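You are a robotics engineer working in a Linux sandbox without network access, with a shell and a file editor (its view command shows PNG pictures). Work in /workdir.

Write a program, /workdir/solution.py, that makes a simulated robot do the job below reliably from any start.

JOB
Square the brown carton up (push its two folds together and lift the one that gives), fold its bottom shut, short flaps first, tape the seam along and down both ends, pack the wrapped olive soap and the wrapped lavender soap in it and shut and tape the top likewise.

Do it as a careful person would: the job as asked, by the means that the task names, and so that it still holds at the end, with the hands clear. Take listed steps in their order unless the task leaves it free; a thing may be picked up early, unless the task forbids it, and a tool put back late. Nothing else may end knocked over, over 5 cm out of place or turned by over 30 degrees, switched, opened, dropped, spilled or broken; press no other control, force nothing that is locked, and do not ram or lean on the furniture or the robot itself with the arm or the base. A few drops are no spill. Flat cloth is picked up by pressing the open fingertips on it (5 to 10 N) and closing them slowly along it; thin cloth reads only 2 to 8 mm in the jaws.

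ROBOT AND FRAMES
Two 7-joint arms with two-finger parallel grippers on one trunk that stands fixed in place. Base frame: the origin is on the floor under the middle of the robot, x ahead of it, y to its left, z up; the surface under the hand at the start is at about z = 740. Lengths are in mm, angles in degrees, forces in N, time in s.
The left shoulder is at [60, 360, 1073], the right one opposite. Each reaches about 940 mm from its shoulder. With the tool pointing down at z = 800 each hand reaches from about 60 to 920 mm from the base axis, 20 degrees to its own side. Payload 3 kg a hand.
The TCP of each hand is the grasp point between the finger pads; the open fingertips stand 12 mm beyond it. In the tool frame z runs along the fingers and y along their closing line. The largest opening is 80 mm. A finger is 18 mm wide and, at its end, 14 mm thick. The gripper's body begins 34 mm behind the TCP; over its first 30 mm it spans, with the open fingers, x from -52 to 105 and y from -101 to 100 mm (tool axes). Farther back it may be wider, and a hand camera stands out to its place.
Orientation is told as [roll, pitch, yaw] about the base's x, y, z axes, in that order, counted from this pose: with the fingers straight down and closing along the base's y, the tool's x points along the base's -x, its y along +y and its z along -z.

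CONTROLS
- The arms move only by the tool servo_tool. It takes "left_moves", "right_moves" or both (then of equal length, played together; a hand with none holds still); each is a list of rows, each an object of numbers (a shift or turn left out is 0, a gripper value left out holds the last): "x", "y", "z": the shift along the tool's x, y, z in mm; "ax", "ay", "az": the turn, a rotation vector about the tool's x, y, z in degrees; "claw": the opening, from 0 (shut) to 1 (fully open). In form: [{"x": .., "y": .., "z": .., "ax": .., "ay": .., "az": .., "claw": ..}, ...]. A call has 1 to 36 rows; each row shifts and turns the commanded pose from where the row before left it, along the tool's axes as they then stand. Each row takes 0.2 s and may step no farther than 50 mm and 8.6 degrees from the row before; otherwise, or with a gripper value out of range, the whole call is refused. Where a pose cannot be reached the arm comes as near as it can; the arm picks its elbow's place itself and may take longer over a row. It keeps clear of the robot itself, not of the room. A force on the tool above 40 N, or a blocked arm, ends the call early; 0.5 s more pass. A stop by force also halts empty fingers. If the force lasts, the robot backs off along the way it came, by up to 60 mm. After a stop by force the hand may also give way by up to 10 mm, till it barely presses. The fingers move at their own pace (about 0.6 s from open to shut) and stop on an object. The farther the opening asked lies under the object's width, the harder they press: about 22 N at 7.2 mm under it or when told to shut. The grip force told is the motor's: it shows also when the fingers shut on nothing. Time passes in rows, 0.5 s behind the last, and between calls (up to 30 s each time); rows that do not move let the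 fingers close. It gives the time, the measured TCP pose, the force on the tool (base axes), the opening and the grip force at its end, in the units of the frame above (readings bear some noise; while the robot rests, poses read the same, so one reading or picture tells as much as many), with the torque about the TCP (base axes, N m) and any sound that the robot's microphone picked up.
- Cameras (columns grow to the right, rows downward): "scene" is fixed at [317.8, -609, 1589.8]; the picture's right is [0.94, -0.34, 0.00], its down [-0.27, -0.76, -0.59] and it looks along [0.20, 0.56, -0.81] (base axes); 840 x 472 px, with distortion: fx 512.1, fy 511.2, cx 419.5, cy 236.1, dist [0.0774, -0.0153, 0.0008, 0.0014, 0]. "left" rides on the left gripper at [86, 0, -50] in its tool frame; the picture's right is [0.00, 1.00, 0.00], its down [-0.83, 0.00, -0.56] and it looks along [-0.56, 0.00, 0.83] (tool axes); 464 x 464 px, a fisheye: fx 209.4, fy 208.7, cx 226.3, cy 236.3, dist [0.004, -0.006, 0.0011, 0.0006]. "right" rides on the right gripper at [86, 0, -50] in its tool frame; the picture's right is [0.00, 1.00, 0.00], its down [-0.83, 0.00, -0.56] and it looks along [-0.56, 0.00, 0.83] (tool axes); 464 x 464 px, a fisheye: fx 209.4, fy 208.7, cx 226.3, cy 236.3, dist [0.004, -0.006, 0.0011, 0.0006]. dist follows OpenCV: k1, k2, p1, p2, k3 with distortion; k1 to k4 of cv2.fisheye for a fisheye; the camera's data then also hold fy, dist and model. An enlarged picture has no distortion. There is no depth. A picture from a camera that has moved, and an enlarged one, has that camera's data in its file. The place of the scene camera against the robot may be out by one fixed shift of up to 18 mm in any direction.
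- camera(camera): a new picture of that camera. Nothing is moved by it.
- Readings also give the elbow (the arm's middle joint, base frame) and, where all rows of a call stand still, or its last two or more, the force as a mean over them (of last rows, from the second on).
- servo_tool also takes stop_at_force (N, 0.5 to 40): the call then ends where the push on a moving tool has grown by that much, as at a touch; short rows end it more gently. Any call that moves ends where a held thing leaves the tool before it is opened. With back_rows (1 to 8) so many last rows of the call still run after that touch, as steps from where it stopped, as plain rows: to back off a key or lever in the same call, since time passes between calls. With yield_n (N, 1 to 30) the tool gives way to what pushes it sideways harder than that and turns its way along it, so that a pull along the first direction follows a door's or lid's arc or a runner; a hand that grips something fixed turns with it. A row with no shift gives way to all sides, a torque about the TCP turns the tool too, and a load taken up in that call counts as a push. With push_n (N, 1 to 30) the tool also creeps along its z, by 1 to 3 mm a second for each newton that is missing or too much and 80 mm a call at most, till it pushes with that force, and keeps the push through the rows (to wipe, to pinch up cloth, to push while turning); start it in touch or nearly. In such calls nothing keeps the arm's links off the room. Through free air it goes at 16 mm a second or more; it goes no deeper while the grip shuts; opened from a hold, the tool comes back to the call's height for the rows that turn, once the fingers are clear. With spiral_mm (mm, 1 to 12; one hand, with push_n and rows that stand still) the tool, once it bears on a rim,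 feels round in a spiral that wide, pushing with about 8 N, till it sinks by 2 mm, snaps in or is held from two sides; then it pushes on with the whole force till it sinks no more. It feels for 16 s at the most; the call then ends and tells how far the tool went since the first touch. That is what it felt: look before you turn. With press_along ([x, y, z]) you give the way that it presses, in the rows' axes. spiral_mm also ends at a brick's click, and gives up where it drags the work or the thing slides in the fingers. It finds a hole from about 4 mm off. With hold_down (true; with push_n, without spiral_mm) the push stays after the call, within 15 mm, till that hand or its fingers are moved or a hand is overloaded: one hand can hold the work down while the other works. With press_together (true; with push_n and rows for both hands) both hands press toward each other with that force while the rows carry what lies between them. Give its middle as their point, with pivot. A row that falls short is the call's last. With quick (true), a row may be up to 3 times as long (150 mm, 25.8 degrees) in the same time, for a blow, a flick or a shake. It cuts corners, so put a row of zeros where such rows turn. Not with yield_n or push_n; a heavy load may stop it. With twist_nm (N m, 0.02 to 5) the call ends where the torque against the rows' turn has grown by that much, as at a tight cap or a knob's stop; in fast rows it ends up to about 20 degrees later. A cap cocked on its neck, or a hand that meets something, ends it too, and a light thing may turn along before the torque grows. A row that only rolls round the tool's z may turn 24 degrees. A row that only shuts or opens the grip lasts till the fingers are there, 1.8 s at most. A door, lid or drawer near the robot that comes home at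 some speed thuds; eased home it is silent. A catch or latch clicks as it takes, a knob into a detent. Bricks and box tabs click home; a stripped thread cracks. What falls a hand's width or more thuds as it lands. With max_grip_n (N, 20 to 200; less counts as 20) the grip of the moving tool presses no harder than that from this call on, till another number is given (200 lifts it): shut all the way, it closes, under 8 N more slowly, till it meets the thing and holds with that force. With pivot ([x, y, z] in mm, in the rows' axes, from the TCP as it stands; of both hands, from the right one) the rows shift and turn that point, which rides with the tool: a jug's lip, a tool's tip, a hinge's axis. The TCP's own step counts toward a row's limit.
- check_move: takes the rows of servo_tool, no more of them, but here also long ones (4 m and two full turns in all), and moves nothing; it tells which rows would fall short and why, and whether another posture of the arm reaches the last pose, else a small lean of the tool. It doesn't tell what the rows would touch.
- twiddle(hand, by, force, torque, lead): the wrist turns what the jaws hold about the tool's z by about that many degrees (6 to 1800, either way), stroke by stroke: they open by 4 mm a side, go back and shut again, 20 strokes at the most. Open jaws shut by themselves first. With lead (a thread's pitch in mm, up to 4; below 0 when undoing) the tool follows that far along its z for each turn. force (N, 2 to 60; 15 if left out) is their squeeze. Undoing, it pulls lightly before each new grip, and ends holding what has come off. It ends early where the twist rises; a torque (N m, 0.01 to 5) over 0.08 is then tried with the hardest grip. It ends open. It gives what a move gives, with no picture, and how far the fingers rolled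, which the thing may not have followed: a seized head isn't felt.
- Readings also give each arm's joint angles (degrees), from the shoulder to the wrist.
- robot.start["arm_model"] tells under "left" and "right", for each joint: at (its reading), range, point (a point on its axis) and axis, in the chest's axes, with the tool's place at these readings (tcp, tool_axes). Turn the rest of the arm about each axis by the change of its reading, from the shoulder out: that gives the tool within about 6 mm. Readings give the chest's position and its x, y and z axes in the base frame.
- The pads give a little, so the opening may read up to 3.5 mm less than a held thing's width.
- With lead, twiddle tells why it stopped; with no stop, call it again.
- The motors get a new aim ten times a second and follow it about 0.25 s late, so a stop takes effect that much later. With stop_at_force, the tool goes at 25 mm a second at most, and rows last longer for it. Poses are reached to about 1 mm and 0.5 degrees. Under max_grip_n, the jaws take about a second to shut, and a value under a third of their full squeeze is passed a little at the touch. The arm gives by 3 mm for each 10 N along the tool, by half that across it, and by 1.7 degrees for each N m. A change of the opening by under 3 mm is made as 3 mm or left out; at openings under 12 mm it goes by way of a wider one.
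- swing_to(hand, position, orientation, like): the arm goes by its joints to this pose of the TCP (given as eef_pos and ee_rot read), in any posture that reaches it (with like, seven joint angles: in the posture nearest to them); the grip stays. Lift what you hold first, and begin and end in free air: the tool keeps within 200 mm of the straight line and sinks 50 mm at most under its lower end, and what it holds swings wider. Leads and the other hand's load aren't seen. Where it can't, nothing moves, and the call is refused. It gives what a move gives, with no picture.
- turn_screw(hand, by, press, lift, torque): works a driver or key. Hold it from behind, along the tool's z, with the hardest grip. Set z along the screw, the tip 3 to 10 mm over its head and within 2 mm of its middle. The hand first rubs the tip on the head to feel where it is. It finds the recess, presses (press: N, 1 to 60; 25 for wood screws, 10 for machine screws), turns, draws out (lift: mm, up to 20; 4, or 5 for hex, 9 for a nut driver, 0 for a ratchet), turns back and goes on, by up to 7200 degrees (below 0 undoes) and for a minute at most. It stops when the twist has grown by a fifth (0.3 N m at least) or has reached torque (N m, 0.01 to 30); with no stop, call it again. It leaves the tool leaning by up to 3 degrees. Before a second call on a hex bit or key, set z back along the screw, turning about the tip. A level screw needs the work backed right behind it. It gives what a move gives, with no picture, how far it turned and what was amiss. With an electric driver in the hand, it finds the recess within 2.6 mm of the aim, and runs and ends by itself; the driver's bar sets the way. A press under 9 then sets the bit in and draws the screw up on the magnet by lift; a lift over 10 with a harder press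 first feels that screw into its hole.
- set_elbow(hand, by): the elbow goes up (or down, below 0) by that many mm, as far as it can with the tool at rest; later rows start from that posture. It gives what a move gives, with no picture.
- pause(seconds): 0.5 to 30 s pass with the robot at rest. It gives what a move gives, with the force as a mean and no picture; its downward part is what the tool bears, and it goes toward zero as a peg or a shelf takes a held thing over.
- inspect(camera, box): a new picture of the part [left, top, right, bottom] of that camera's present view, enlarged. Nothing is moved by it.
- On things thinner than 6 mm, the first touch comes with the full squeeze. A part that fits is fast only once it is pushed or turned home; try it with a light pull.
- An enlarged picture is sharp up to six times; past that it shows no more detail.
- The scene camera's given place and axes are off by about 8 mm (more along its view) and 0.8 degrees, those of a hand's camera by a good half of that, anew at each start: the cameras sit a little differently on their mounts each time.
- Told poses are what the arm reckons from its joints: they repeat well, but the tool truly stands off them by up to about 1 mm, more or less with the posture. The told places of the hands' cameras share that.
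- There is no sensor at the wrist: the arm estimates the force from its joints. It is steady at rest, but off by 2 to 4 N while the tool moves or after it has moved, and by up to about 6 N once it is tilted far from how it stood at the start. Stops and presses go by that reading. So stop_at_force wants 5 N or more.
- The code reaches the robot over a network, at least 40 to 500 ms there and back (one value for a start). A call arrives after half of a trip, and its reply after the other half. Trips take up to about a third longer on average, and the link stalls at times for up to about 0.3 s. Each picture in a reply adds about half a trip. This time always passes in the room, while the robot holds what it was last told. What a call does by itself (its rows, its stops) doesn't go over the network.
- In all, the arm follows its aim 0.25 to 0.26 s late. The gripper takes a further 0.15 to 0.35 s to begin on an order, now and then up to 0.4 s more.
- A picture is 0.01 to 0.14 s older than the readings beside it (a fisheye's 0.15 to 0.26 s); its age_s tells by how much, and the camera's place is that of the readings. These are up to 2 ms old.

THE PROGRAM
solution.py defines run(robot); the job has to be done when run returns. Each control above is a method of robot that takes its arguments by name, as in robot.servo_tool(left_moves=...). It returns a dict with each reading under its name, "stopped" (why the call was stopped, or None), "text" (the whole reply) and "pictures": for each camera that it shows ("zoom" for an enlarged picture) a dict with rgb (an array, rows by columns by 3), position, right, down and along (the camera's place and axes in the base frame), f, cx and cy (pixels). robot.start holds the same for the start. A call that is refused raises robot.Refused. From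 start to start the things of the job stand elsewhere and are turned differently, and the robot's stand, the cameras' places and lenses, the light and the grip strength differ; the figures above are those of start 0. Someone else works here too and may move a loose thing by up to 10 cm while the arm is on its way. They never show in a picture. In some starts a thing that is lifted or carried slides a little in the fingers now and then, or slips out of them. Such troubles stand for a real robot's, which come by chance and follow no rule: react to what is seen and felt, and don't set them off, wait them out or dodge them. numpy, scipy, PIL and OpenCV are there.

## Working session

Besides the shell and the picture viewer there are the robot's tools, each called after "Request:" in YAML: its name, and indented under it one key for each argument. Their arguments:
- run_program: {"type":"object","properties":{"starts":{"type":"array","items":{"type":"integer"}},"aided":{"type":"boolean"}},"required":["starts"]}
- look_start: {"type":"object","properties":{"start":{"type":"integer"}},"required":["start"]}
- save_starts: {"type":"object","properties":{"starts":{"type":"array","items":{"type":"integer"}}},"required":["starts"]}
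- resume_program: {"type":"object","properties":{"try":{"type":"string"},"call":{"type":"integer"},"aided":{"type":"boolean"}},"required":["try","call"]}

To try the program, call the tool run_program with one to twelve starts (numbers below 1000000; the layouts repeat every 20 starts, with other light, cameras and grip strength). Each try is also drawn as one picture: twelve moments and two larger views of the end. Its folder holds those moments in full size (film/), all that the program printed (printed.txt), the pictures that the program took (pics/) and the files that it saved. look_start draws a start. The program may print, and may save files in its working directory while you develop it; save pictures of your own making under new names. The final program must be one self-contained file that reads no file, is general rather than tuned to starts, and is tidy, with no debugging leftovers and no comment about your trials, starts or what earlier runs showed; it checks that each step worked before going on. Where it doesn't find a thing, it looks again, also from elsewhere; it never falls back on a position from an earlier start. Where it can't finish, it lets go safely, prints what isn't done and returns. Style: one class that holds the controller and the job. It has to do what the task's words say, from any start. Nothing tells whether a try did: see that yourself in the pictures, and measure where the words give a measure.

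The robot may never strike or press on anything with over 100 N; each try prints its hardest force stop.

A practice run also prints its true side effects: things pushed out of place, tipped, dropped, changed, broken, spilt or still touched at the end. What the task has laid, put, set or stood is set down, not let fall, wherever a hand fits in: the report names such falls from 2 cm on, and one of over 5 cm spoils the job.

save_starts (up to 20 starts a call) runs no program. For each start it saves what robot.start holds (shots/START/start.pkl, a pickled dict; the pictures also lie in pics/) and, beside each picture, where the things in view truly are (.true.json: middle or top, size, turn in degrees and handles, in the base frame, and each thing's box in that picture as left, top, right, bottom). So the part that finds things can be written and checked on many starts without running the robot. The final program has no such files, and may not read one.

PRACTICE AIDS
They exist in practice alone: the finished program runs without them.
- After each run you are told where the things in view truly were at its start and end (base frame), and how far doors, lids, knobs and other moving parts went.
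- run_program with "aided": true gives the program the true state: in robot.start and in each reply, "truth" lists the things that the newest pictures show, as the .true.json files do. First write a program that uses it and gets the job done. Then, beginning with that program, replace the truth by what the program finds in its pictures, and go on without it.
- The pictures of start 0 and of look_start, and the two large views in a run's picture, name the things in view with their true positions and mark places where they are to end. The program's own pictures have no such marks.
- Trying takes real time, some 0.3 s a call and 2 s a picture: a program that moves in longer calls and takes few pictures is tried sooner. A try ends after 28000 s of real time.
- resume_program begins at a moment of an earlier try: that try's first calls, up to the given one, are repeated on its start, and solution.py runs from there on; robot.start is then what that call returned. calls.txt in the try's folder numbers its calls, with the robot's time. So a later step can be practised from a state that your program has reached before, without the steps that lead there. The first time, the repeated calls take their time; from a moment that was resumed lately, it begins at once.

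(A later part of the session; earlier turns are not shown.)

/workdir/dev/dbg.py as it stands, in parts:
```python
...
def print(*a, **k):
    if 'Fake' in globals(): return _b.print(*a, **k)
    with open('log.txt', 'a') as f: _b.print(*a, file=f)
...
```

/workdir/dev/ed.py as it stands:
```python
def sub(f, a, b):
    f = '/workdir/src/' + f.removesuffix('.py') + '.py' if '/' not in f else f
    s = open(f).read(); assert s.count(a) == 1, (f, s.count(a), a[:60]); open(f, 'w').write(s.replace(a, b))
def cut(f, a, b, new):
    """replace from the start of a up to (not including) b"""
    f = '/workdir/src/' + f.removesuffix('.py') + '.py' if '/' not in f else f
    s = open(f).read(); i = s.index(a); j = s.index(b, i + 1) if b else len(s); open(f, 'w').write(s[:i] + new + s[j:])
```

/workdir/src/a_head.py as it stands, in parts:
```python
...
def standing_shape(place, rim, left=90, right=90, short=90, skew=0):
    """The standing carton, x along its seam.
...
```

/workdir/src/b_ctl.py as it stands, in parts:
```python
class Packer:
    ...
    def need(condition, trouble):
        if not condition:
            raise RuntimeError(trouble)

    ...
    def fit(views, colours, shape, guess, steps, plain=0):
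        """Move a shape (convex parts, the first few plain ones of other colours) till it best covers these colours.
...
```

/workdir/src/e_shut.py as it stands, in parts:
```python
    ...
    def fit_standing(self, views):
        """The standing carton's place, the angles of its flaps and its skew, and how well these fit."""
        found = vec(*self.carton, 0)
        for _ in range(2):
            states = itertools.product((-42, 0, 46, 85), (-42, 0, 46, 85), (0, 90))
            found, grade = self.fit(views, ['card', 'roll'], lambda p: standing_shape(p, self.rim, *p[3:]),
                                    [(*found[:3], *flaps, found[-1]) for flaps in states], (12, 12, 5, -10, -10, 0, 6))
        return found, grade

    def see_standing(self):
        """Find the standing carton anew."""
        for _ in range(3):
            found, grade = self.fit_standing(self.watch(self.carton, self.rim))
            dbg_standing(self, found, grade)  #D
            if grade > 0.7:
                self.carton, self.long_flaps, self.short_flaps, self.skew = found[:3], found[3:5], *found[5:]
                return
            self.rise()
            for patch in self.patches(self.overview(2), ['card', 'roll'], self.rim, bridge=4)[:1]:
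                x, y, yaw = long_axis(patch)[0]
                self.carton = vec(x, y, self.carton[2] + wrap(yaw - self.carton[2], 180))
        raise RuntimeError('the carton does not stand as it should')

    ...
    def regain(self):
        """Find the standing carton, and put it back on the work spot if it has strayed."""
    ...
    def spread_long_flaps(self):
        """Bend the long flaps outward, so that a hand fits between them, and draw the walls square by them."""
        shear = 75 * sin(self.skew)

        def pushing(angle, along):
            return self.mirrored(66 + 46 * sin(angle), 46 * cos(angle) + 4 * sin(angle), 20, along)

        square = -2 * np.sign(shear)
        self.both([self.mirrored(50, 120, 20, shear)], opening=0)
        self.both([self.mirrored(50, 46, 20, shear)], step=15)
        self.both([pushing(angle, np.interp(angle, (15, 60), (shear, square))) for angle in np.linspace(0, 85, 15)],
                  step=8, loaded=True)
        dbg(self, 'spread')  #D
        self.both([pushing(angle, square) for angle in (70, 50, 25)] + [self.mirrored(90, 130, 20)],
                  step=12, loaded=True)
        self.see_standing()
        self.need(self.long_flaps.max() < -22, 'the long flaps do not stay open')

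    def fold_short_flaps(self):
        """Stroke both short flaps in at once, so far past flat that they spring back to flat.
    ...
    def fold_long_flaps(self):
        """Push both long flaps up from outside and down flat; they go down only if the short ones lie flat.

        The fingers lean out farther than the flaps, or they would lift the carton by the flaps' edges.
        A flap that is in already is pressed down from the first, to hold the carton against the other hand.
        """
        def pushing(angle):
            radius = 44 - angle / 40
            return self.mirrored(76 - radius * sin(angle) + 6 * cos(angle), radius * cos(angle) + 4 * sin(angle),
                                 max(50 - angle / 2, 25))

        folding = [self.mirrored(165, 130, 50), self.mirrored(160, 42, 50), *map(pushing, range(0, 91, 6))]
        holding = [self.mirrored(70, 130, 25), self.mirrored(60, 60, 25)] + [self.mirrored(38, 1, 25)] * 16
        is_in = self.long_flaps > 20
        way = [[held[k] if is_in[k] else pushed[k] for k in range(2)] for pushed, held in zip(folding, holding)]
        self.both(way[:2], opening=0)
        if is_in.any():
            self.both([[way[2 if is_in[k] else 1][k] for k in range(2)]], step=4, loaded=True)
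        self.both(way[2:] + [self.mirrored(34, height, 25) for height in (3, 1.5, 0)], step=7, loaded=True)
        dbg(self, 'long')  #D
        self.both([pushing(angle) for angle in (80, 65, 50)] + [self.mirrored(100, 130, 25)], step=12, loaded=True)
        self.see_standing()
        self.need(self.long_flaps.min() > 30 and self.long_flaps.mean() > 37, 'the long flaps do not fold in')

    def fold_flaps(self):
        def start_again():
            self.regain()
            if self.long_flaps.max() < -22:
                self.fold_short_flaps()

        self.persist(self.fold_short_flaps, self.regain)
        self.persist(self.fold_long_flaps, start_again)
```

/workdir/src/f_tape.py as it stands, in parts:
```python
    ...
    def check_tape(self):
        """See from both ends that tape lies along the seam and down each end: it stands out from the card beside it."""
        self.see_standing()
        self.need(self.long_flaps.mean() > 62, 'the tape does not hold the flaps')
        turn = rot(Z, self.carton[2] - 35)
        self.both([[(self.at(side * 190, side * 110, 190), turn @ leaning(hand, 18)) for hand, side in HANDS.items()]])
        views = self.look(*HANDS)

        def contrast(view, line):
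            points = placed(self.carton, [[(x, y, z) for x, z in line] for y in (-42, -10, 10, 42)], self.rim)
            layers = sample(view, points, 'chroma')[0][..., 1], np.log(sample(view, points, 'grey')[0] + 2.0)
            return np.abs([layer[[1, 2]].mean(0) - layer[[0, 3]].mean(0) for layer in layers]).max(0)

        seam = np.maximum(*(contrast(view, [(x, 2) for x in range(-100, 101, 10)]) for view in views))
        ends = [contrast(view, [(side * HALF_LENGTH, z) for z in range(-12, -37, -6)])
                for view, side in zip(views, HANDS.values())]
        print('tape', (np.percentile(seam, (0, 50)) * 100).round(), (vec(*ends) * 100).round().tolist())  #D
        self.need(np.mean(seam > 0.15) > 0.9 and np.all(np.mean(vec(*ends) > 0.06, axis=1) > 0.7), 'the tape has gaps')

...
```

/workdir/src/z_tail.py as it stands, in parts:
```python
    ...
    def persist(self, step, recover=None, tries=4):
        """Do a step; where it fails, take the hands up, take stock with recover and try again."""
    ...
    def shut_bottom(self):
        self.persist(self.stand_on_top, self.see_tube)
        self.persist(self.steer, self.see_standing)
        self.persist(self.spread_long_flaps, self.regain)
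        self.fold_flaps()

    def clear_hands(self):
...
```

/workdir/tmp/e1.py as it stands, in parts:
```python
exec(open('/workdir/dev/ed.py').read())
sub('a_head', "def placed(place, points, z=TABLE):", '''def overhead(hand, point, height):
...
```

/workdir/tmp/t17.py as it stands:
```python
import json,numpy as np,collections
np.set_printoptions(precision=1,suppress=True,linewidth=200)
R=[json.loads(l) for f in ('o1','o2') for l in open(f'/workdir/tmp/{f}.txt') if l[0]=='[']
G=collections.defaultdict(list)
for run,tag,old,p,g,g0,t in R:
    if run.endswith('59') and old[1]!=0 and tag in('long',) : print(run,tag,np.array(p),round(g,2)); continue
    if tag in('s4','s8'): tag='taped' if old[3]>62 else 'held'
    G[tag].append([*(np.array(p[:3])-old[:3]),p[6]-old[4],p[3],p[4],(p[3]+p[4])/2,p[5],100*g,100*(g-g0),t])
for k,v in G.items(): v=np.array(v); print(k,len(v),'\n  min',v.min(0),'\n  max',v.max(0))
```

```bash
cd /workdir && python3 tmp/t17.py; nproc; python3 - <<'E'
import json,numpy as np
np.set_printoptions(precision=1,suppress=True,linewidth=200)
R=[json.loads(l) for f in ('o1','o2') for l in open(f'/workdir/tmp/{f}.txt') if l[0]=='[']
for run,tag,old,p,g,g0,t in R:
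    if abs((p[3]+p[4])/2-old[3])>9 and old[3]<60 or abs(p[3]-p[4])>14 and old[3]<60: print(run,tag,np.array(old),np.array(p),round(g,2),g0)
E
cat dev/off.py; cat tmp/t18.py
```

```text
066_start59 long [474.9  93.7  16.8 -41.1 -18.8  90.    3. ] 0.89
066_start59 long [474.2  93.3  16.4 -41.2  33.4  90.    3.1] 0.97
066_start59 long [469.7 178.   11.9 -41.8  33.1  90.    3.4] 0.96
066_start59 long [478.2 124.5  11.4 -42.7  33.   90.    2.6] 0.91
066_start59 long [478.4 125.1  11.5 -12.   33.5  90.    2.8] 0.97
066_start59 long [470.1 178.3  12.1 -34.8  33.9  90.    3.2] 0.93
s3 46 
  min [-1.5 -0.9 -0.5 -0.6 -3.7 -5.  -4.   0.  82.2 -6.3  0.3] 
  max [ 1.   1.2  1.1  0.5  6.3 42.9 21.1  0.  97.1  0.8  0.5]
spread 94 
  min [ -2.1  -1.3  -1.1  -0.7 -51.4 -42.5 -46.2   0.   76.7  -0.7   0.3] 
  max [ 0.4  0.8  0.6  0.4 -2.3 32.7 -4.3 90.  97.5 16.6  0.4]
creased 45 
  min [ -0.6  -1.6  -0.6  -0.7 -45.5 -42.  -43.6  90.   75.6  -0.5   0.3] 
  max [  0.6   0.8   1.1   0.8 -38.1  33.2  -4.4  90.   96.1  12.1   0.4]
long 43 
  min [-0.9 -1.4 -0.9 -1.3 29.9 42.5 37.1 90.  87.6 -0.8  0.3] 
  max [ 0.4  2.   0.5  0.4 49.7 48.8 49.1 90.  97.4  5.6  0.4]
held 21 
  min [-0.5 -1.  -1.4 -1.5 29.  51.3 47.  90.  83.2 -3.9  0.4] 
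  max [ 1.1  0.8  1.   0.7 98.1 85.8 75.5 90.  96.8  4.2  0.5]
taped 46 
  min [-0.7 -0.5 -0.6 -0.8 53.6 54.3 54.3 90.  85.8 -0.8  0.4] 
  max [ 0.5  0.8  0.9  0.7 88.1 89.6 84.2 90.  96.8  3.9  0.4]
s5 22 
  min [-0.5 -1.  -0.4 -0.5 -8.  -3.2 -3.5  0.  87.6 -0.7  0.4] 
  max [ 0.5  1.1  0.4  0.6  4.8  5.9  5.   0.  97.2  2.   0.4]
2
065_start40 long [550.8 115.1  11.5  45.9   4.1] [550.8 114.3  11.2  31.7  46.3  90.    4.2] 0.91 0.89
065_start40 s4 [516.   99.1  -0.1  53.9   4.1] [515.5  98.7  -1.5  85.5  55.6  90.    3.5] 0.93 0.97
065_start40 s4 [561.1 112.1   7.7  54.3   3.5] [562.2 112.6   7.1  29.   85.8  90.    2.9] 0.89 0.92
065_start44 s4 [558.1 107.5   7.9  54.7  -1. ] [558.3 107.9   8.1  41.   75.6  90.   -0.8] 0.88 0.86
065_start44 s4 [558.7 109.1   8.1  54.5   0.6] [558.8 109.5   7.8  40.9  55.3  90.    0.4] 0.89 0.85
065_start47 long [540.9 110.9  10.4  43.5   2.8] [540.9 110.1  10.3  29.9  44.3  90.    2.3] 0.91 0.87
065_start50 spread [558.1 111.1  12.1 -39.3  -2.2] [558.1 111.5  11.6  -2.3 -38.2   0.   -2.3] 0.82 0.82
066_start52 s3 [548.8  76.9 -88.    0.7   0.2] [547.3  76.7 -88.5  -0.8  42.9   0.    0.5] 0.84 0.9
066_start59 long [475.3  93.9  16.8 -21.3   2.9] [474.9  93.7  16.8 -41.1 -18.8  90.    3. ] 0.89 0.86
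066_start59 long [475.   94.9  16.9  -9.3   3.1] [474.2  93.3  16.4 -41.2  33.4  90.    3.1] 0.97 0.83
066_start59 long [469.7 180.7  11.9  30.7   2.8] [469.7 178.   11.9 -41.8  33.1  90.    3.4] 0.96 0.84
066_start59 spread [466.3 188.7  10.4 -41.2   2.5] [464.2 187.5   9.3 -41.3  32.7  90.    2.9] 0.96 0.79
066_start59 creased [465.5 188.   11.5 -41.2   1.6] [465.3 187.1  10.9 -42.   33.2  90.    1.7] 0.96 0.84
066_start59 long [479.  124.7  11.7 -16.3   2.2] [478.2 124.5  11.4 -42.7  33.   90.    2.6] 0.91 0.86
066_start59 long [478.8 126.1  11.7 -10.8   2.6] [478.4 125.1  11.5 -12.   33.5  90.    2.8] 0.97 0.84
066_start59 long [469.7 182.9  11.4  -1.9   2. ] [470.1 178.3  12.1 -34.8  33.9  90.    3.2] 0.93 0.84
066_start66 s4 [501.6  90.5 -10.3  51.5   2.6] [501.5  90.6 -10.9  84.   51.9  90.    2.1] 0.93 0.96
066_start66 s8 [572.5 110.4   7.   52.4  -3. ] [572.7 110.6   6.6  98.1  52.8  90.   -3.4] 0.92 0.96
066_start71 s4 [549.7 108.9   7.1  52.7   1. ] [549.4 108.8   7.2  89.9  54.4  90.    0.5] 0.83 0.87
import sys, pickle, json, time, glob
exec(''.join(open(f).read() for f in sorted(glob.glob('/workdir/src/*.py'))) + open('/workdir/dev/dbg.py').read())
class Fake: pass
def pic(f):
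    p = json.load(open(f[:-4] + '.json')); p['rgb'] = cv2.imread(f)[:, :, ::-1].copy(); return p
def load_run(prefix, stage=None):
    d = sorted(glob.glob(f'/workdir/runs/{prefix}*'))[0]
    r = Fake(); r.start = pickle.load(open('/workdir/shots/0/start.pkl', 'rb')); c = Packer(r)
    if stage: c.__dict__.update(pickle.load(open(glob.glob(f'{d}/state_{stage}_*.pkl')[0], 'rb')))
    fs = [f for f in sorted(glob.glob(d + '/pics/*.png')) if ('left' in f or 'right' in f) and not f.split('/')[-1].startswith('000')]
    return c, {f.split('/')[-1][:-4]: f for f in fs}
def V(c, f): return c.view('left' if 'left' in f.split('/')[-1] else 'right', pic(f))
def overlay(c, f, parts, size=460, col=(255, 255, 0)):
    v = V(c, f); P = np.vstack(parts); m = (P.min(0) + P.max(0)) / 2; r = np.linalg.norm(P - m, axis=1).max() * 1.15
    R = axes(m - v['position'], v['axes'][:, 0]); fo = size / 2 * np.linalg.norm(m - v['position']) / r
    g = (np.arange(size) - size / 2) / fo; rays = np.stack(np.broadcast_arrays(g[None, :], g[:, None], 1.0), -1) @ R.T
    v['bgr'] = cv2.imread(f); im, shown = sample(v, v['position'] + rays, 'bgr'); im = im.copy(); im[~shown] //= 2
    for p in parts:
        l = (p - v['position']) @ R; uv = l[:, :2] / l[:, 2:] * fo + size / 2
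        cv2.polylines(im, [cv2.convexHull(np.rint(uv * 16).astype(np.int32))], True, col, 1, cv2.LINE_AA, 4)
    return im
exec(open('/workdir/dev/off.py').read())
R=[json.loads(l) for f in ('o1','o2') for l in open(f'/workdir/tmp/{f}.txt') if l[0]=='[']
ims=[]
for run,test in (('065_start47',lambda t,p,g:t=='long' and p[3]<35),('065_start50',lambda t,p,g:t=='spread' and p[3]>-10),('066_start71',lambda t,p,g:g<0.765),('066_start52',lambda t,p,g:t=='s3' and p[4]>30)):
    rows=[r for r in R if r[0]==run]; k=[i for i,r in enumerate(rows) if test(r[1],r[3],r[4])][0]; p=rows[k][3]
    c,P=load_run(run,1); ks=sorted(P); pairs=[]
    for a,b in zip(ks,ks[1:]):
        if 'left' in a and 'right' in b:
            pa,pb=json.load(open(P[a][:-4]+'.json')),json.load(open(P[b][:-4]+'.json'))
            if abs(pa['along'][1]+0.755)<0.03 and abs(pb['along'][1]-0.755)<0.03 and abs(pa['along'][0])<0.05: pairs.append((P[a],P[b]))
    pr=pairs[k+1]; rim=917 if V(c,pr[0])['position'][2]>1130 else 843
    ims.append(np.vstack([overlay(c,f,standing_shape(p,rim,*p[3:]),350) for f in pr]))
cv2.imwrite('tmp/a.jpg',np.hstack(ims))
```

```bash
cd /workdir && python3 - <<'E'
exec(open('/workdir/dev/ed.py').read())
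sub('src/e_shut.py','''        for _ in range(2):
            states = itertools.product((-42, 0, 46, 85), (-42, 0, 46, 85), (0, 90))
            found, grade = self.fit(views, ['card', 'roll'], lambda p: standing_shape(p, self.rim, *p[3:]),
                                    [(*found[:3], *flaps, found[-1]) for flaps in states], (12, 12, 5, -10, -10, 0, 6))
''','''        for angles in (-42, 0, 46, 85), range(-54, 91, 12):
            guesses = [(*found[:3], *flaps, found[-1]) for flaps in itertools.product(angles, angles, (0, 90))]
            found, grade = self.fit(views, ['card', 'roll'], lambda p: standing_shape(p, self.rim, *p[3:]),
                                    guesses, (12, 12, 5, -10, -10, 0, 6))
''')
E
(python3 tmp/t16.py 065 > tmp/o1.txt 2>&1 &  python3 tmp/t16.py 066 > tmp/o2.txt 2>&1; wait); python3 tmp/t17.py;  python3 - <<'E'
import json,numpy as np
np.set_printoptions(precision=1,suppress=True,linewidth=200)
R=[json.loads(l) for f in ('o1','o2') for l in open(f'/workdir/tmp/{f}.txt') if l[0]=='[']
for run,tag,old,p,g,g0,t in R:
    if (abs((p[3]+p[4])/2-old[3])>9 and old[3]<60 or abs(p[3]-p[4])>14 and old[3]<60 or g<0.8) and not run.endswith('59'): print(run,tag,np.array(old),np.array(p),round(g,2),g0)
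E
```

```text
066_start59 long [474.6  92.8  16.9 -41.2  31.7  90.    3.3] 0.94
066_start59 long [474.7  93.   16.5 -41.3  33.6  90.    3.1] 0.97
066_start59 long [469.8 177.9  11.7 -41.6  33.3  90.    3.3] 0.96
066_start59 long [478.3 125.   11.3 -13.3  32.7  90.    2.6] 0.94
066_start59 long [478.4 124.6  11.4 -12.3  33.3  90.    2.8] 0.97
066_start59 long [470.  178.5  11.8 -12.6  33.7  90.    2.9] 0.96
s3 46 
  min [-0.9 -1.1 -0.5 -1.1 -3.9 -5.1 -3.6  0.  82.1 -6.2  0.4] 
  max [ 1.2  1.6  0.6  0.5  6.  16.   7.9  0.  97.1  0.8  0.7]
spread 94 
  min [ -2.   -1.8  -1.   -0.6 -51.8 -42.2 -46.3   0.   76.7  -0.7   0.5] 
  max [ 0.5  0.8  0.8  0.8 -5.8 33.3 -4.2 90.  97.5 16.6  0.7]
creased 45 
  min [ -0.9  -1.5  -1.   -0.9 -45.6 -42.1 -43.6  90.   75.8  -0.6   0.5] 
  max [  0.5   0.6   0.8   0.7 -38.1  33.1  -4.2  90.   96.1  12.1   0.7]
long 43 
  min [-0.9 -1.7 -1.1 -0.8 29.5 42.5 36.7 90.  87.9 -1.   0.4] 
  max [ 0.5  2.2  0.5  0.8 49.7 48.7 49.2 90.  97.5  5.5  0.7]
held 21 
  min [-0.3 -1.2 -1.  -0.7 29.7 50.  42.4 90.  84.7 -1.4  0.5] 
  max [ 0.6  0.9  0.6  0.6 55.7 62.7 58.  90.  96.9  4.1  0.7]
taped 46 
  min [-0.7 -0.5 -0.6 -0.7 53.  54.1 54.5 90.  85.7 -1.   0.5] 
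  max [ 0.5  0.9  0.7  0.6 87.3 89.6 88.3 90.  96.8  3.9  0.8]
s5 22 
  min [-0.3 -0.9 -0.5 -0.4 -7.4 -3.2 -4.   0.  87.7 -0.7  0.5] 
  max [ 0.4  0.8  0.4  0.6  4.6  5.8  4.8  0.  97.1  1.9  0.7]
065_start40 long [550.8 115.1  11.5  45.9   4.1] [550.7 114.1  10.8  31.   46.4  90.    4.2] 0.92 0.89
065_start40 s4 [561.1 112.1   7.7  54.3   3.5] [561.1 112.5   6.7  29.7  55.   90.    3.8] 0.91 0.92
065_start44 s4 [558.5 107.7   7.9  54.6  -1.1] [558.7 108.    7.5  40.4  55.3  90.   -0.9] 0.89 0.86
065_start44 spread [558.1 104.3   5.3 -42.9  -2.2] [558.6 104.    4.9  -5.8 -42.2   0.   -2.5] 0.86 0.85
065_start47 long [540.9 110.9  10.4  43.5   2.8] [540.8 110.1  10.1  29.5  44.   90.    2.5] 0.91 0.87
066_start52 s3 [548.8  76.9 -88.    0.7   0.2] [547.9  75.9 -88.4  -0.2  16.    0.   -0.3] 0.84 0.9
066_start52 spread [555.6  91.4  14.9 -41.2  -1.3] [555.5  91.1  15.3 -41.8 -34.8   0.   -0.9] 0.8 0.8
066_start71 spread [554.  107.5   4.8 -38.9  -2.9] [554.1 107.    3.9 -40.8 -35.8   0.   -3.3] 0.79 0.79
066_start71 spread [554.2 107.4   4.7 -38.8  -2.9] [554.4 106.9   3.7 -40.8 -35.5   0.   -3.5] 0.77 0.76
066_start71 creased [552.2 106.8   4.4 -38.4  -3.1] [552.3 105.3   3.7 -41.1 -35.5  90.   -3.3] 0.76 0.76
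```

```bash
cd /workdir && python3 - <<'E'
exec(open('/workdir/dev/ed.py').read())
sub('src/e_shut.py',"            if grade > 0.7:\n                self.carton, self.long_flaps","            if grade > 0.62:\n                self.carton, self.long_flaps")
sub('src/e_shut.py',"self.need(self.long_flaps.max() < -22, 'the long flaps do not stay open')","self.need(self.long_flaps.mean() < -15, 'the long flaps do not stay open')")
sub('src/e_shut.py',"self.need(self.long_flaps.min() > 30 and self.long_flaps.mean() > 37,","self.need(self.long_flaps.min() > 22 and self.long_flaps.mean() > 33,")
sub('src/e_shut.py','''        def start_again():
            self.regain()
            if self.long_flaps.max() < -22:
                self.fold_short_flaps()

        self.persist(self.fold_short_flaps, self.regain)
        self.persist(self.fold_long_flaps, start_again)
''','''        """Fold the short flaps in and then the long ones, going on from however they stand."""
        def attempt():
            if self.long_flaps.max() < 10:
                if self.long_flaps.mean() > -15:
                    self.spread_long_flaps()
                self.fold_short_flaps()
            self.fold_long_flaps()

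        self.persist(attempt, self.regain, tries=6)
''')
sub('src/z_tail.py','''        self.persist(self.spread_long_flaps, self.regain)
        self.fold_flaps()
''','''        self.fold_flaps()
''')
sub('src/f_tape.py','''        self.need(self.long_flaps.mean() > 62, 'the tape does not hold the flaps')
''','')
E
cat dev/b.py; grep -n "regain\|see_standing" tmp/x_drop.py dev/*.py | head; ls tmp/*.py | head -50; ls runs | tail -8
```

```text
"""build: b.py [final] [until=STEP] [from=RUNPREFIX:STEP]"""
import sys, glob, re, base64, zlib
o = dict(a.split('=') if '=' in a else (a, 1) for a in sys.argv[1:])
src = ''.join(open(f).read() for f in sorted(glob.glob('/workdir/src/*.py')))
if 'final' in o:
    src = ''.join(l for l in src.splitlines(True) if not l.rstrip().endswith('#D'))
else:
    res = None
    if 'from' in o:
        r, st = o['from'].split(':'); f = glob.glob(f'/workdir/runs/{r}*/state_{st}_*.pkl')[0]
        n = int(re.search(r'_(\d+)\.pkl', f).group(1)); res = (int(st), n, base64.b64encode(zlib.compress(open(f, 'rb').read())).decode())
        print('resume', f.split('/')[-2], 'call', n)
    src += open('/workdir/dev/dbg.py').read() + f"\nRESUME = {res!r}\nUNTIL = {o.get('until')!r}\n"
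    if 'extra' in o: src += open(o['extra']).read()
open('/workdir/solution.py', 'w').write(src); compile(src, 'solution.py', 'exec')
tmp/x_drop.py:21:            c.rise(); c.persist(c.return_gun, tries=3); c.regain(60, 90)
tmp/col.py
tmp/e.py
tmp/e1.py
tmp/e2.py
tmp/e3.py
tmp/k1.py
tmp/k2.py
tmp/k3.py
tmp/k4.py
tmp/lay.py
tmp/mv.py
tmp/t.py
tmp/t1.py
tmp/t10.py
tmp/t11.py
tmp/t12.py
tmp/t13.py
tmp/t14.py
tmp/t15.py
tmp/t16.py
tmp/t17.py
tmp/t18.py
tmp/t2.py
tmp/t3.py
tmp/t4.py
tmp/t5.py
tmp/t6.py
tmp/t7.py
tmp/t8.py
tmp/t9.py
tmp/x.py
tmp/x_35.py
tmp/x_36.py
tmp/x_drop.py
tmp/x_flip.py
tmp/x_grip.py
tmp/x_long.py
tmp/x_look.py
tmp/x_near.py
tmp/x_step.py
tmp/x_t.py
066_start66
066_start71
066_start80
066_start83
067_start59
068_start59
069_start59
070_start59
```

```bash
cd /workdir && python3 - <<'E'
exec(open('/workdir/dev/ed.py').read())
sub('src/e_shut.py',"            if self.long_flaps.max() < 10:\n","            if self.long_flaps.max() < 10 or self.short_flaps < 45:\n")
E
python3 dev/b.py final && awk 'length>120' solution.py | wc -l && python3 -m pyflakes solution.py 2>&1 | head; python3 dev/b.py; cat dev/s.sh dev/p.sh
```

```text
0
python3.13: No module named pyflakes
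#!/bin/sh
# troubles of a batch: s.sh RUN
for d in /workdir/runs/$1*; do echo "#### ${d##*/} $(grep -m1 '^grip' $d/log.txt)"; grep -E 'Trying|FAILED|limit at|left the tool|>>|REFUSED|^tape|grade|packed and' $d/log.txt | grep -v 'heard: snap' | sed -E 's/ +/ /g; s/\.0//g; s/\(the readings.*//; s/; the commanded.*//; s/stopped in //; s/approached as far as the arm can: //' | cut -c1-${2:-130}; done
#!/bin/sh
# compact view of a run's log: p.sh RUNPREFIX_startN [tail-n]
d=$(ls -d /workdir/runs/${1:-*} | tail -1)
f=$d/log.txt; [ -f $f ] || f=$d/printed.txt
grep -v '^\.\.\.\.' $f | tail -${2:-300} | sed -E 's/\.0([],])/\1/g; s/ +/ /g; s/\. / /g; s/\.\]/]/g; s/the force on the tool changed.*/touch/' | cut -c1-200
```

Request:
run_program:
  starts: [99,94,95,96,97,98,84,85,86,87,88,89]

```text
start 99: the program ran to its end; ended at 633 s after 342 calls; force stops 1, the hardest at 40 N; side effects: none; picture: runs/071_start99/film.png
truly, at the start (base frame, mm): brown carton middle [343.0, -6.0, 742.0], turned -92.0 degrees; wrapped olive soap middle [578.0, 201.0, 760.0], turned 100.0 degrees; brown carton inside top [298.0, -4.0, 818.0], turned -92.0 degrees; wrapped lavender soap middle [444.0, 174.0, 760.0], turned -167.0 degrees; leaflet middle [829.0, -21.0, 873.0], turned -75.0 degrees; brown carton back top flap middle [425.0, -159.0, 751.0], turned to 0.0 degrees (shut 90.0, open 0.0); brown carton right top flap middle [420.0, -194.0, 744.0], turned to -0.0 degrees (shut 90.0, open 0.0); brown carton front top flap middle [432.0, -9.0, 742.0], turned to 0.0 degrees (shut 90.0, open 0.0); brown carton left top flap middle [429.0, 26.0, 748.0], turned to 0.0 degrees (shut 90.0, open 0.0); brown carton back wall middle [337.0, -155.0, 751.0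], turned to 178.0 degrees (shut 90.0, open 0.0); brown carton right wall middle [335.0, -191.0, 744.0], turned to 2.0 degrees (shut 90.0, open 0.0); brown carton left wall middle [344.0, 30.0, 748.0], turned to 2.0 degrees (shut 90.0, open 0.0); red tape gun middle [489.0, -486.0, 769.0], turned 10.0 degrees
truly, at the end (base frame, mm): brown carton middle [488.0, 125.0, 792.0], turned -160.0 degrees; wrapped olive soap middle [423.0, 511.0, 760.0], turned 180.0 degrees; brown carton inside top [462.0, 197.0, 748.0], turned -160.0 degrees; wrapped lavender soap middle [558.0, 440.0, 760.0], turned 180.0 degrees; brown carton front top flap middle [497.0, 100.0, 870.0], turned to -44.2 degrees (shut 90.0, open 0.0); brown carton back top flap middle [420.0, 292.0, 870.0], turned to -45.4 degrees (shut 90.0, open 0.0); brown carton right top flap middle [354.0, 157.0, 877.0], turned to 0.0 degrees (shut 90.0, open 0.0); brown carton left top flap middle [564.0, 234.0, 877.0], turned to 0.0 degrees (shut 90.0, open 0.0); brown carton back wall middle [429.0, 267.0, 792.0], turned to 92.6 degrees (shut 90.0, open 0.0); brown carton right wall middle [354.0, 157.0, 792.0], turned to 87.4 degrees (shut 90.0, open 0.0); brown carton left wall middle [564.0, 234.0, 792.0], turned to 87.4 degrees (shut 90.0, open 0.0); brown carton front bottom flap middle [475.0, 161.0, 742.0], turned to 90.2 degrees (shut 90.0, open 0.0); brown carton back bottom flap middle [442.0, 231.0, 742.0], turned to 90.1 degrees (shut 90.0, open 0.0); brown carton right bottom flap middle [389.0, 172.0, 746.0], turned to 89.9 degrees (shut 90.0, open 0.0); brown carton left bottom flap middle [528.0, 220.0, 746.0], turned to 89.9 degrees (shut 90.0, open 0.0); leaflet middle [829.0, -21.0, 873.0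], turned -75.0 degrees
truly, parts that move: brown carton back top flap turns from 90 (shut) to 0 (open) degrees: 0 at the start, -85 to 1.5 on the way, -45.4 at the end; brown carton right top flap turns from 90 (shut) to 0 (open) degrees: -0 at the start, -0 to -0 on the way, 0 at the end; brown carton front top flap turns from 90 (shut) to 0 (open) degrees: 0 at the start, -83.1 to 3 on the way, -44.2 at the end; brown carton left top flap turns from 90 (shut) to 0 (open) degrees: 0 at the start, 0 to 0 on the way, 0 at the end; brown carton back wall turns from 90 (shut) to 0 (open) degrees: 178 at the start, 45.1 to 178 on the way, 92.6 at the end; brown carton right wall turns from 90 (shut) to 0 (open) degrees: 2 at the start, 2 to 134.9 on the way, 87.4 at the end; brown carton left wall turns from 90 (shut) to 0 (open) degrees: 2 at the start, 2 to 134.9 on the way, 87.4 at the end; brown carton right bottom flap turns from 90 (shut) to 0 (open) degrees: -0 at the start, -0 to 168.9 on the way, 89.9 at the end
FAILED the long flaps do not stay open

start 94: the program ran to its end; ended at 575 s after 292 calls; force stops 2, the hardest at 40 N; side effects: none; picture: runs/071_start94/film.png
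truly, at the start (base frame, mm): brown carton middle [490.0, -112.0, 742.0], turned -99.0 degrees; wrapped olive soap middle [357.0, 185.0, 760.0], turned 167.0 degrees; brown carton inside top [446.0, -105.0, 818.0], turned -99.0 degrees; wrapped lavender soap middle [477.0, 142.0, 760.0], turned -80.0 degrees; brown carton back wall middle [466.0, -260.0, 751.0], turned to 178.0 degrees (shut 90.0, open 0.0); brown carton back top flap middle [554.0, -275.0, 751.0], turned to 0.0 degrees (shut 90.0, open 0.0); brown carton left wall middle [495.0, -78.0, 748.0], turned to 2.0 degrees (shut 90.0, open 0.0); brown carton front top flap middle [577.0, -127.0, 742.0], turned to 0.0 degrees (shut 90.0, open 0.0); brown carton back bottom flap middle [378.0, -246.0, 751.0], turned to 0.0 degrees (shut 90.0, open 0.0); brown carton left top flap middle [579.0, -91.0, 748.0], turned to 0.0 degrees (shut 90.0, open 0.0); brown carton front bottom flap middle [402.0, -98.0, 742.0], turned to 0.0 degrees (shut 90.0, open 0.0); brown carton left bottom flap middle [412.0, -64.0, 748.0], turned to 0.0 degrees (shut 90.0, open 0.0); leaflet middle [746.0, -70.0, 873.0], turned -100.0 degrees; red tape gun middle [489.0, -536.0, 769.0], turned 10.0 degrees
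truly, at the end (base frame, mm): brown carton middle [458.0, 150.0, 792.0], turned -152.0 degrees; wrapped olive soap middle [430.0, 211.0, 766.0], turned 109.0 degrees; wrapped lavender soap middle [417.0, 212.0, 805.0], turned -62.0 degrees; brown carton back top flap middle [369.0, 303.0, 873.0], turned to -39.3 degrees (shut 90.0, open 0.0); brown carton front top flap middle [469.0, 128.0, 872.0], turned to -39.5 degrees (shut 90.0, open 0.0); brown carton back wall middle [380.0, 282.0, 792.0], turned to 92.6 degrees (shut 90.0, open 0.0); brown carton left top flap middle [485.0, 249.0, 842.0], turned to 86.2 degrees (shut 90.0, open 0.0); brown carton right top flap middle [353.0, 183.0, 840.0], turned to 88.0 degrees (shut 90.0, open 0.0); brown carton left wall middle [517.0, 268.0, 792.0], turned to 87.4 degrees (shut 90.0, open 0.0); brown carton right wall middle [320.0, 163.0, 792.0], turned to 87.4 degrees (shut 90.0, open 0.0); brown carton back bottom flap middle [398.0, 248.0, 742.0], turned to 90.1 degrees (shut 90.0, open 0.0); brown carton front bottom flap middle [440.0, 183.0, 742.0], turned to 90.2 degrees (shut 90.0, open 0.0); leaflet middle [746.0, -70.0, 873.0], turned -100.0 degrees; brown carton left bottom flap middle [485.0, 249.0, 746.0], turned to 89.8 degrees (shut 90.0, open 0.0); brown carton right bottom flap middle [353.0, 183.0, 746.0], turned to 89.9 degrees (shut 90.0, open 0.0)
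truly, parts that move: brown carton back wall turns from 90 (shut) to 0 (open) degrees: 178 at the start, 45.1 to 178 on the way, 92.6 at the end; brown carton back top flap turns from 90 (shut) to 0 (open) degrees: 0 at the start, -83.4 to 1.9 on the way, -39.3 at the end; brown carton left wall turns from 90 (shut) to 0 (open) degrees: 2 at the start, 2 to 134.9 on the way, 87.4 at the end; brown carton front top flap turns from 90 (shut) to 0 (open) degrees: 0 at the start, -81.5 to 2.8 on the way, -39.5 at the end; brown carton back bottom flap turns from 90 (shut) to 0 (open) degrees: 0 at the start, -83.3 to 90.3 on the way, 90.1 at the end; brown carton left top flap turns from 90 (shut) to 0 (open) degrees: 0 at the start, -1.5 to 165.5 on the way, 86.2 at the end; brown carton front bottom flap turns from 90 (shut) to 0 (open) degrees: 0 at the start, -81.5 to 90.3 on the way, 90.2 at the end; brown carton left bottom flap turns from 90 (shut) to 0 (open) degrees: 0 at the start, 0 to 167.4 on the way, 89.8 at the end
FAILED the hands do not get through

start 95: the program ran to its end; ended at 499 s after 257 calls; force stops 0; side effects: none; picture: runs/071_start95/film.png
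truly, at the start (base frame, mm): brown carton middle [484.0, -239.0, 742.0], turned -100.0 degrees; wrapped olive soap middle [453.0, 1.0, 760.0], turned 64.0 degrees; brown carton inside top [440.0, -230.0, 818.0], turned -100.0 degrees; wrapped lavender soap middle [626.0, 79.0, 760.0], turned 110.0 degrees; brown carton back wall middle [457.0, -386.0, 751.0], turned to 178.0 degrees (shut 90.0, open 0.0); brown carton back top flap middle [544.0, -402.0, 751.0], turned to 0.0 degrees (shut 90.0, open 0.0); brown carton right wall middle [450.0, -421.0, 744.0], turned to 2.0 degrees (shut 90.0, open 0.0); brown carton back bottom flap middle [369.0, -370.0, 751.0], turned to 0.0 degrees (shut 90.0, open 0.0); brown carton right top flap middle [534.0, -436.0, 744.0], turned to -0.0 degrees (shut 90.0, open 0.0); brown carton right bottom flap middle [367.0, -405.0, 744.0], turned to -0.0 degrees (shut 90.0, open 0.0); brown carton left wall middle [490.0, -204.0, 748.0], turned to 2.0 degrees (shut 90.0, open 0.0); brown carton front top flap middle [571.0, -255.0, 742.0], turned to 0.0 degrees (shut 90.0, open 0.0); brown carton front bottom flap middle [397.0, -222.0, 742.0], turned to 0.0 degrees (shut 90.0, open 0.0); brown carton left top flap middle [574.0, -219.0, 748.0], turned to 0.0 degrees (shut 90.0, open 0.0); brown carton left bottom flap middle [407.0, -189.0, 748.0], turned to 0.0 degrees (shut 90.0, open 0.0); red tape gun middle [589.0, -586.0, 769.0], turned 10.0 degrees
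truly, at the end (base frame, mm): brown carton middle [534.0, 58.0, 792.0], turned -165.0 degrees; wrapped olive soap middle [622.0, 380.0, 760.0], turned -179.0 degrees; brown carton inside top [514.0, 132.0, 748.0], turned -165.0 degrees; wrapped lavender soap middle [726.0, 280.0, 760.0], turned -180.0 degrees; brown carton front top flap middle [540.0, 33.0, 871.0], turned to -43.7 degrees (shut 90.0, open 0.0); brown carton back top flap middle [482.0, 231.0, 870.0], turned to -45.0 degrees (shut 90.0, open 0.0); brown carton left top flap middle [619.0, 160.0, 877.0], turned to 0.0 degrees (shut 90.0, open 0.0); brown carton right top flap middle [403.0, 103.0, 877.0], turned to 0.1 degrees (shut 90.0, open 0.0); brown carton back wall middle [489.0, 205.0, 792.0], turned to 92.2 degrees (shut 90.0, open 0.0); brown carton left wall middle [619.0, 160.0, 792.0], turned to 87.8 degrees (shut 90.0, open 0.0); brown carton right wall middle [403.0, 103.0, 792.0], turned to 87.8 degrees (shut 90.0, open 0.0); brown carton back bottom flap middle [499.0, 168.0, 742.0], turned to 90.1 degrees (shut 90.0, open 0.0); brown carton front bottom flap middle [524.0, 95.0, 742.0], turned to 90.2 degrees (shut 90.0, open 0.0); brown carton left bottom flap middle [583.0, 149.0, 746.0], turned to 89.9 degrees (shut 90.0, open 0.0); brown carton right bottom flap middle [440.0, 114.0, 746.0], turned to 89.9 degrees (shut 90.0, open 0.0); leaflet middle [856.0, -130.0, 873.0], turned -84.0 degrees
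truly, parts that move: brown carton back wall turns from 90 (shut) to 0 (open) degrees: 178 at the start, 45 to 178 on the way, 92.2 at the end; brown carton back top flap turns from 90 (shut) to 0 (open) degrees: 0 at the start, -84.9 to 0.6 on the way, -45 at the end; brown carton right wall turns from 90 (shut) to 0 (open) degrees: 2 at the start, 2 to 135 on the way, 87.8 at the end; brown carton back bottom flap turns from 90 (shut) to 0 (open) degrees: 0 at the start, -81.2 to 90.3 on the way, 90.1 at the end; brown carton right top flap turns from 90 (shut) to 0 (open) degrees: -0 at the start, -0 to 0.1 on the way, 0.1 at the end; brown carton right bottom flap turns from 90 (shut) to 0 (open) degrees: -0 at the start, -0 to 169.5 on the way, 89.9 at the end; brown carton left wall turns from 90 (shut) to 0 (open) degrees: 2 at the start, 2 to 135 on the way, 87.8 at the end; brown carton front top flap turns from 90 (shut) to 0 (open) degrees: 0 at the start, -82.3 to 1.7 on the way, -43.7 at the end
FAILED the long flaps do not stay open

start 96: the program ran to its end; ended at 683 s after 329 calls; force stops 0; side effects: none; picture: runs/071_start96/film.png
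truly, at the start (base frame, mm): brown carton middle [588.0, -148.0, 742.0], turned -34.0 degrees; wrapped olive soap middle [490.0, 58.0, 760.0], turned 132.0 degrees; brown carton inside top [563.0, -185.0, 818.0], turned -34.0 degrees; wrapped lavender soap middle [744.0, 211.0, 760.0], turned 32.0 degrees; brown carton left bottom flap middle [511.0, -199.0, 748.0], turned to 0.0 degrees (shut 90.0, open 0.0); brown carton front bottom flap middle [538.0, -222.0, 742.0], turned to 0.0 degrees (shut 90.0, open 0.0); brown carton back bottom flap middle [662.0, -306.0, 751.0], turned to 0.0 degrees (shut 90.0, open 0.0); brown carton left wall middle [559.0, -129.0, 748.0], turned to 2.0 degrees (shut 90.0, open 0.0); brown carton back wall middle [712.0, -232.0, 751.0], turned to 178.0 degrees (shut 90.0, open 0.0); brown carton left top flap middle [606.0, -58.0, 748.0], turned to 0.0 degrees (shut 90.0, open 0.0); brown carton front top flap middle [638.0, -75.0, 742.0], turned to 0.0 degrees (shut 90.0, open 0.0); red tape gun middle [639.0, -536.0, 769.0], turned 10.0 degrees; brown carton back top flap middle [762.0, -159.0, 751.0], turned to 0.0 degrees (shut 90.0, open 0.0)
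truly, at the end (base frame, mm): brown carton middle [563.0, 30.0, 792.0], turned -167.0 degrees; brown carton left top flap middle [615.0, 121.0, 839.0], turned to 90.0 degrees (shut 90.0, open 0.0); brown carton right top flap middle [471.0, 88.0, 839.0], turned to 90.0 degrees (shut 90.0, open 0.0); brown carton back top flap middle [532.0, 142.0, 843.0], turned to 90.3 degrees (shut 90.0, open 0.0); brown carton front top flap middle [554.0, 68.0, 843.0], turned to 90.3 degrees (shut 90.0, open 0.0); brown carton left wall middle [652.0, 131.0, 792.0], turned to 88.3 degrees (shut 90.0, open 0.0); brown carton right wall middle [434.0, 79.0, 792.0], turned to 88.3 degrees (shut 90.0, open 0.0); brown carton back wall middle [523.0, 179.0, 792.0], turned to 91.7 degrees (shut 90.0, open 0.0)
truly, parts that move: brown carton left bottom flap turns from 90 (shut) to 0 (open) degrees: 0 at the start, 0 to 164.2 on the way, 89.7 at the end; brown carton front bottom flap turns from 90 (shut) to 0 (open) degrees: 0 at the start, -81.8 to 90.3 on the way, 90 at the end; brown carton back bottom flap turns from 90 (shut) to 0 (open) degrees: 0 at the start, -82.6 to 90.3 on the way, 90 at the end; brown carton left wall turns from 90 (shut) to 0 (open) degrees: 2 at the start, 2 to 134.9 on the way, 88.3 at the end; brown carton back wall turns from 90 (shut) to 0 (open) degrees: 178 at the start, 45.1 to 178 on the way, 91.7 at the end; brown carton left top flap turns from 90 (shut) to 0 (open) degrees: 0 at the start, 0 to 167.2 on the way, 90 at the end; brown carton front top flap turns from 90 (shut) to 0 (open) degrees: 0 at the start, -80.7 to 90.3 on the way, 90.3 at the end; brown carton back top flap turns from 90 (shut) to 0 (open) degrees: 0 at the start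, -83.2 to 90.3 on the way, 90.3 at the end

start 97: the program ran to its end; ended at 775 s after 348 calls; force stops 0; side effects: none; picture: runs/071_start97/film.png
truly, at the start (base frame, mm): brown carton middle [496.0, -128.0, 742.0], turned -87.0 degrees; wrapped olive soap middle [491.0, 109.0, 760.0], turned 112.0 degrees; brown carton inside top [452.0, -131.0, 818.0], turned -87.0 degrees; wrapped lavender soap middle [618.0, 106.0, 760.0], turned -31.0 degrees; brown carton back wall middle [505.0, -278.0, 751.0], turned to 178.0 degrees (shut 90.0, open 0.0); brown carton back bottom flap middle [416.0, -283.0, 751.0], turned to 0.0 degrees (shut 90.0, open 0.0); brown carton back top flap middle [593.0, -273.0, 751.0], turned to 0.0 degrees (shut 90.0, open 0.0); brown carton left wall middle [495.0, -93.0, 748.0], turned to 2.0 degrees (shut 90.0, open 0.0); brown carton left top flap middle [579.0, -89.0, 748.0], turned to 0.0 degrees (shut 90.0, open 0.0); brown carton front bottom flap middle [408.0, -133.0, 742.0], turned to 0.0 degrees (shut 90.0, open 0.0); brown carton front top flap middle [585.0, -124.0, 742.0], turned to 0.0 degrees (shut 90.0, open 0.0); brown carton left bottom flap middle [410.0, -98.0, 748.0], turned to 0.0 degrees (shut 90.0, open 0.0); red tape gun middle [589.0, -536.0, 769.0], turned 10.0 degrees
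truly, at the end (base frame, mm): brown carton middle [571.0, 34.0, 792.0], turned -168.0 degrees; brown carton right top flap middle [479.0, 95.0, 839.0], turned to 90.0 degrees (shut 90.0, open 0.0); brown carton left top flap middle [624.0, 122.0, 839.0], turned to 90.0 degrees (shut 90.0, open 0.0); brown carton front top flap middle [563.0, 72.0, 843.0], turned to 90.3 degrees (shut 90.0, open 0.0); brown carton back top flap middle [541.0, 146.0, 843.0], turned to 90.3 degrees (shut 90.0, open 0.0); brown carton left wall middle [661.0, 132.0, 792.0], turned to 87.4 degrees (shut 90.0, open 0.0); brown carton right wall middle [442.0, 86.0, 792.0], turned to 87.4 degrees (shut 90.0, open 0.0); brown carton back wall middle [533.0, 183.0, 792.0], turned to 92.6 degrees (shut 90.0, open 0.0)
truly, parts that move: brown carton back wall turns from 90 (shut) to 0 (open) degrees: 178 at the start, 45.3 to 178 on the way, 92.6 at the end; brown carton back bottom flap turns from 90 (shut) to 0 (open) degrees: 0 at the start, -82.4 to 90.3 on the way, 90 at the end; brown carton back top flap turns from 90 (shut) to 0 (open) degrees: 0 at the start, -83 to 90.3 on the way, 90.3 at the end; brown carton left wall turns from 90 (shut) to 0 (open) degrees: 2 at the start, 2 to 134.7 on the way, 87.4 at the end; brown carton left top flap turns from 90 (shut) to 0 (open) degrees: 0 at the start, 0 to 168.3 on the way, 90 at the end; brown carton front bottom flap turns from 90 (shut) to 0 (open) degrees: 0 at the start, -81.3 to 90.3 on the way, 90 at the end; brown carton front top flap turns from 90 (shut) to 0 (open) degrees: 0 at the start, -80.9 to 90.3 on the way, 90.3 at the end; brown carton left bottom flap turns from 90 (shut) to 0 (open) degrees: 0 at the start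, 0 to 166 on the way, 89.7 at the end

start 98: the program ran to its end; ended at 804 s after 345 calls; force stops 0; side effects: none; picture: runs/071_start98/film.png
truly, at the start (base frame, mm): brown carton middle [592.0, -258.0, 742.0], turned -82.0 degrees; wrapped olive soap middle [493.0, 34.0, 760.0], turned -84.0 degrees; brown carton inside top [548.0, -264.0, 818.0], turned -82.0 degrees; wrapped lavender soap middle [698.0, 42.0, 760.0], turned 47.0 degrees; brown carton front bottom flap middle [504.0, -270.0, 742.0], turned to 0.0 degrees (shut 90.0, open 0.0); brown carton left bottom flap middle [503.0, -235.0, 748.0], turned to 0.0 degrees (shut 90.0, open 0.0); brown carton back bottom flap middle [524.0, -419.0, 751.0], turned to 0.0 degrees (shut 90.0, open 0.0); brown carton left wall middle [588.0, -224.0, 748.0], turned to 2.0 degrees (shut 90.0, open 0.0); brown carton back wall middle [612.0, -407.0, 751.0], turned to 178.0 degrees (shut 90.0, open 0.0); brown carton right bottom flap middle [533.0, -453.0, 744.0], turned to -0.0 degrees (shut 90.0, open 0.0); brown carton right wall middle [617.0, -442.0, 744.0], turned to 2.0 degrees (shut 90.0, open 0.0); brown carton left top flap middle [672.0, -212.0, 748.0], turned to 0.0 degrees (shut 90.0, open 0.0); brown carton front top flap middle [680.0, -247.0, 742.0], turned to 0.0 degrees (shut 90.0, open 0.0); brown carton back top flap middle [700.0, -395.0, 751.0], turned to 0.0 degrees (shut 90.0, open 0.0); brown carton right top flap middle [701.0, -431.0, 744.0], turned to -0.0 degrees (shut 90.0, open 0.0); red tape gun middle [639.0, -636.0, 769.0], turned 10.0 degrees
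truly, at the end (base frame, mm): brown carton middle [564.0, 37.0, 792.0], turned -170.0 degrees; brown carton left top flap middle [620.0, 123.0, 839.0], turned to 90.0 degrees (shut 90.0, open 0.0); brown carton right top flap middle [475.0, 101.0, 839.0], turned to 90.0 degrees (shut 90.0, open 0.0); brown carton back top flap middle [538.0, 150.0, 843.0], turned to 90.3 degrees (shut 90.0, open 0.0); brown carton front top flap middle [557.0, 75.0, 843.0], turned to 90.3 degrees (shut 90.0, open 0.0); brown carton left wall middle [658.0, 131.0, 792.0], turned to 87.6 degrees (shut 90.0, open 0.0); brown carton right wall middle [437.0, 93.0, 792.0], turned to 87.6 degrees (shut 90.0, open 0.0); brown carton back wall middle [532.0, 187.0, 792.0], turned to 92.4 degrees (shut 90.0, open 0.0); brown carton front bottom flap middle [557.0, 75.0, 742.0], turned to 90.0 degrees (shut 90.0, open 0.0)
truly, parts that move: brown carton front bottom flap turns from 90 (shut) to 0 (open) degrees: 0 at the start, -81.4 to 90.3 on the way, 90 at the end; brown carton left bottom flap turns from 90 (shut) to 0 (open) degrees: 0 at the start, 0 to 165.3 on the way, 89.7 at the end; brown carton back bottom flap turns from 90 (shut) to 0 (open) degrees: 0 at the start, -82.7 to 90.3 on the way, 90 at the end; brown carton left wall turns from 90 (shut) to 0 (open) degrees: 2 at the start, 2 to 134.8 on the way, 87.6 at the end; brown carton back wall turns from 90 (shut) to 0 (open) degrees: 178 at the start, 45.2 to 178 on the way, 92.4 at the end; brown carton right bottom flap turns from 90 (shut) to 0 (open) degrees: -0 at the start, -0 to 169.5 on the way, 89.7 at the end; brown carton right wall turns from 90 (shut) to 0 (open) degrees: 2 at the start, 2 to 134.8 on the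 way, 87.6 at the end; brown carton left top flap turns from 90 (shut) to 0 (open) degrees: 0 at the start, 0 to 167.1 on the way, 90 at the end

start 84: the program ran to its end; ended at 715 s after 356 calls; force stops 0; side effects: none; picture: runs/071_start84/film.png
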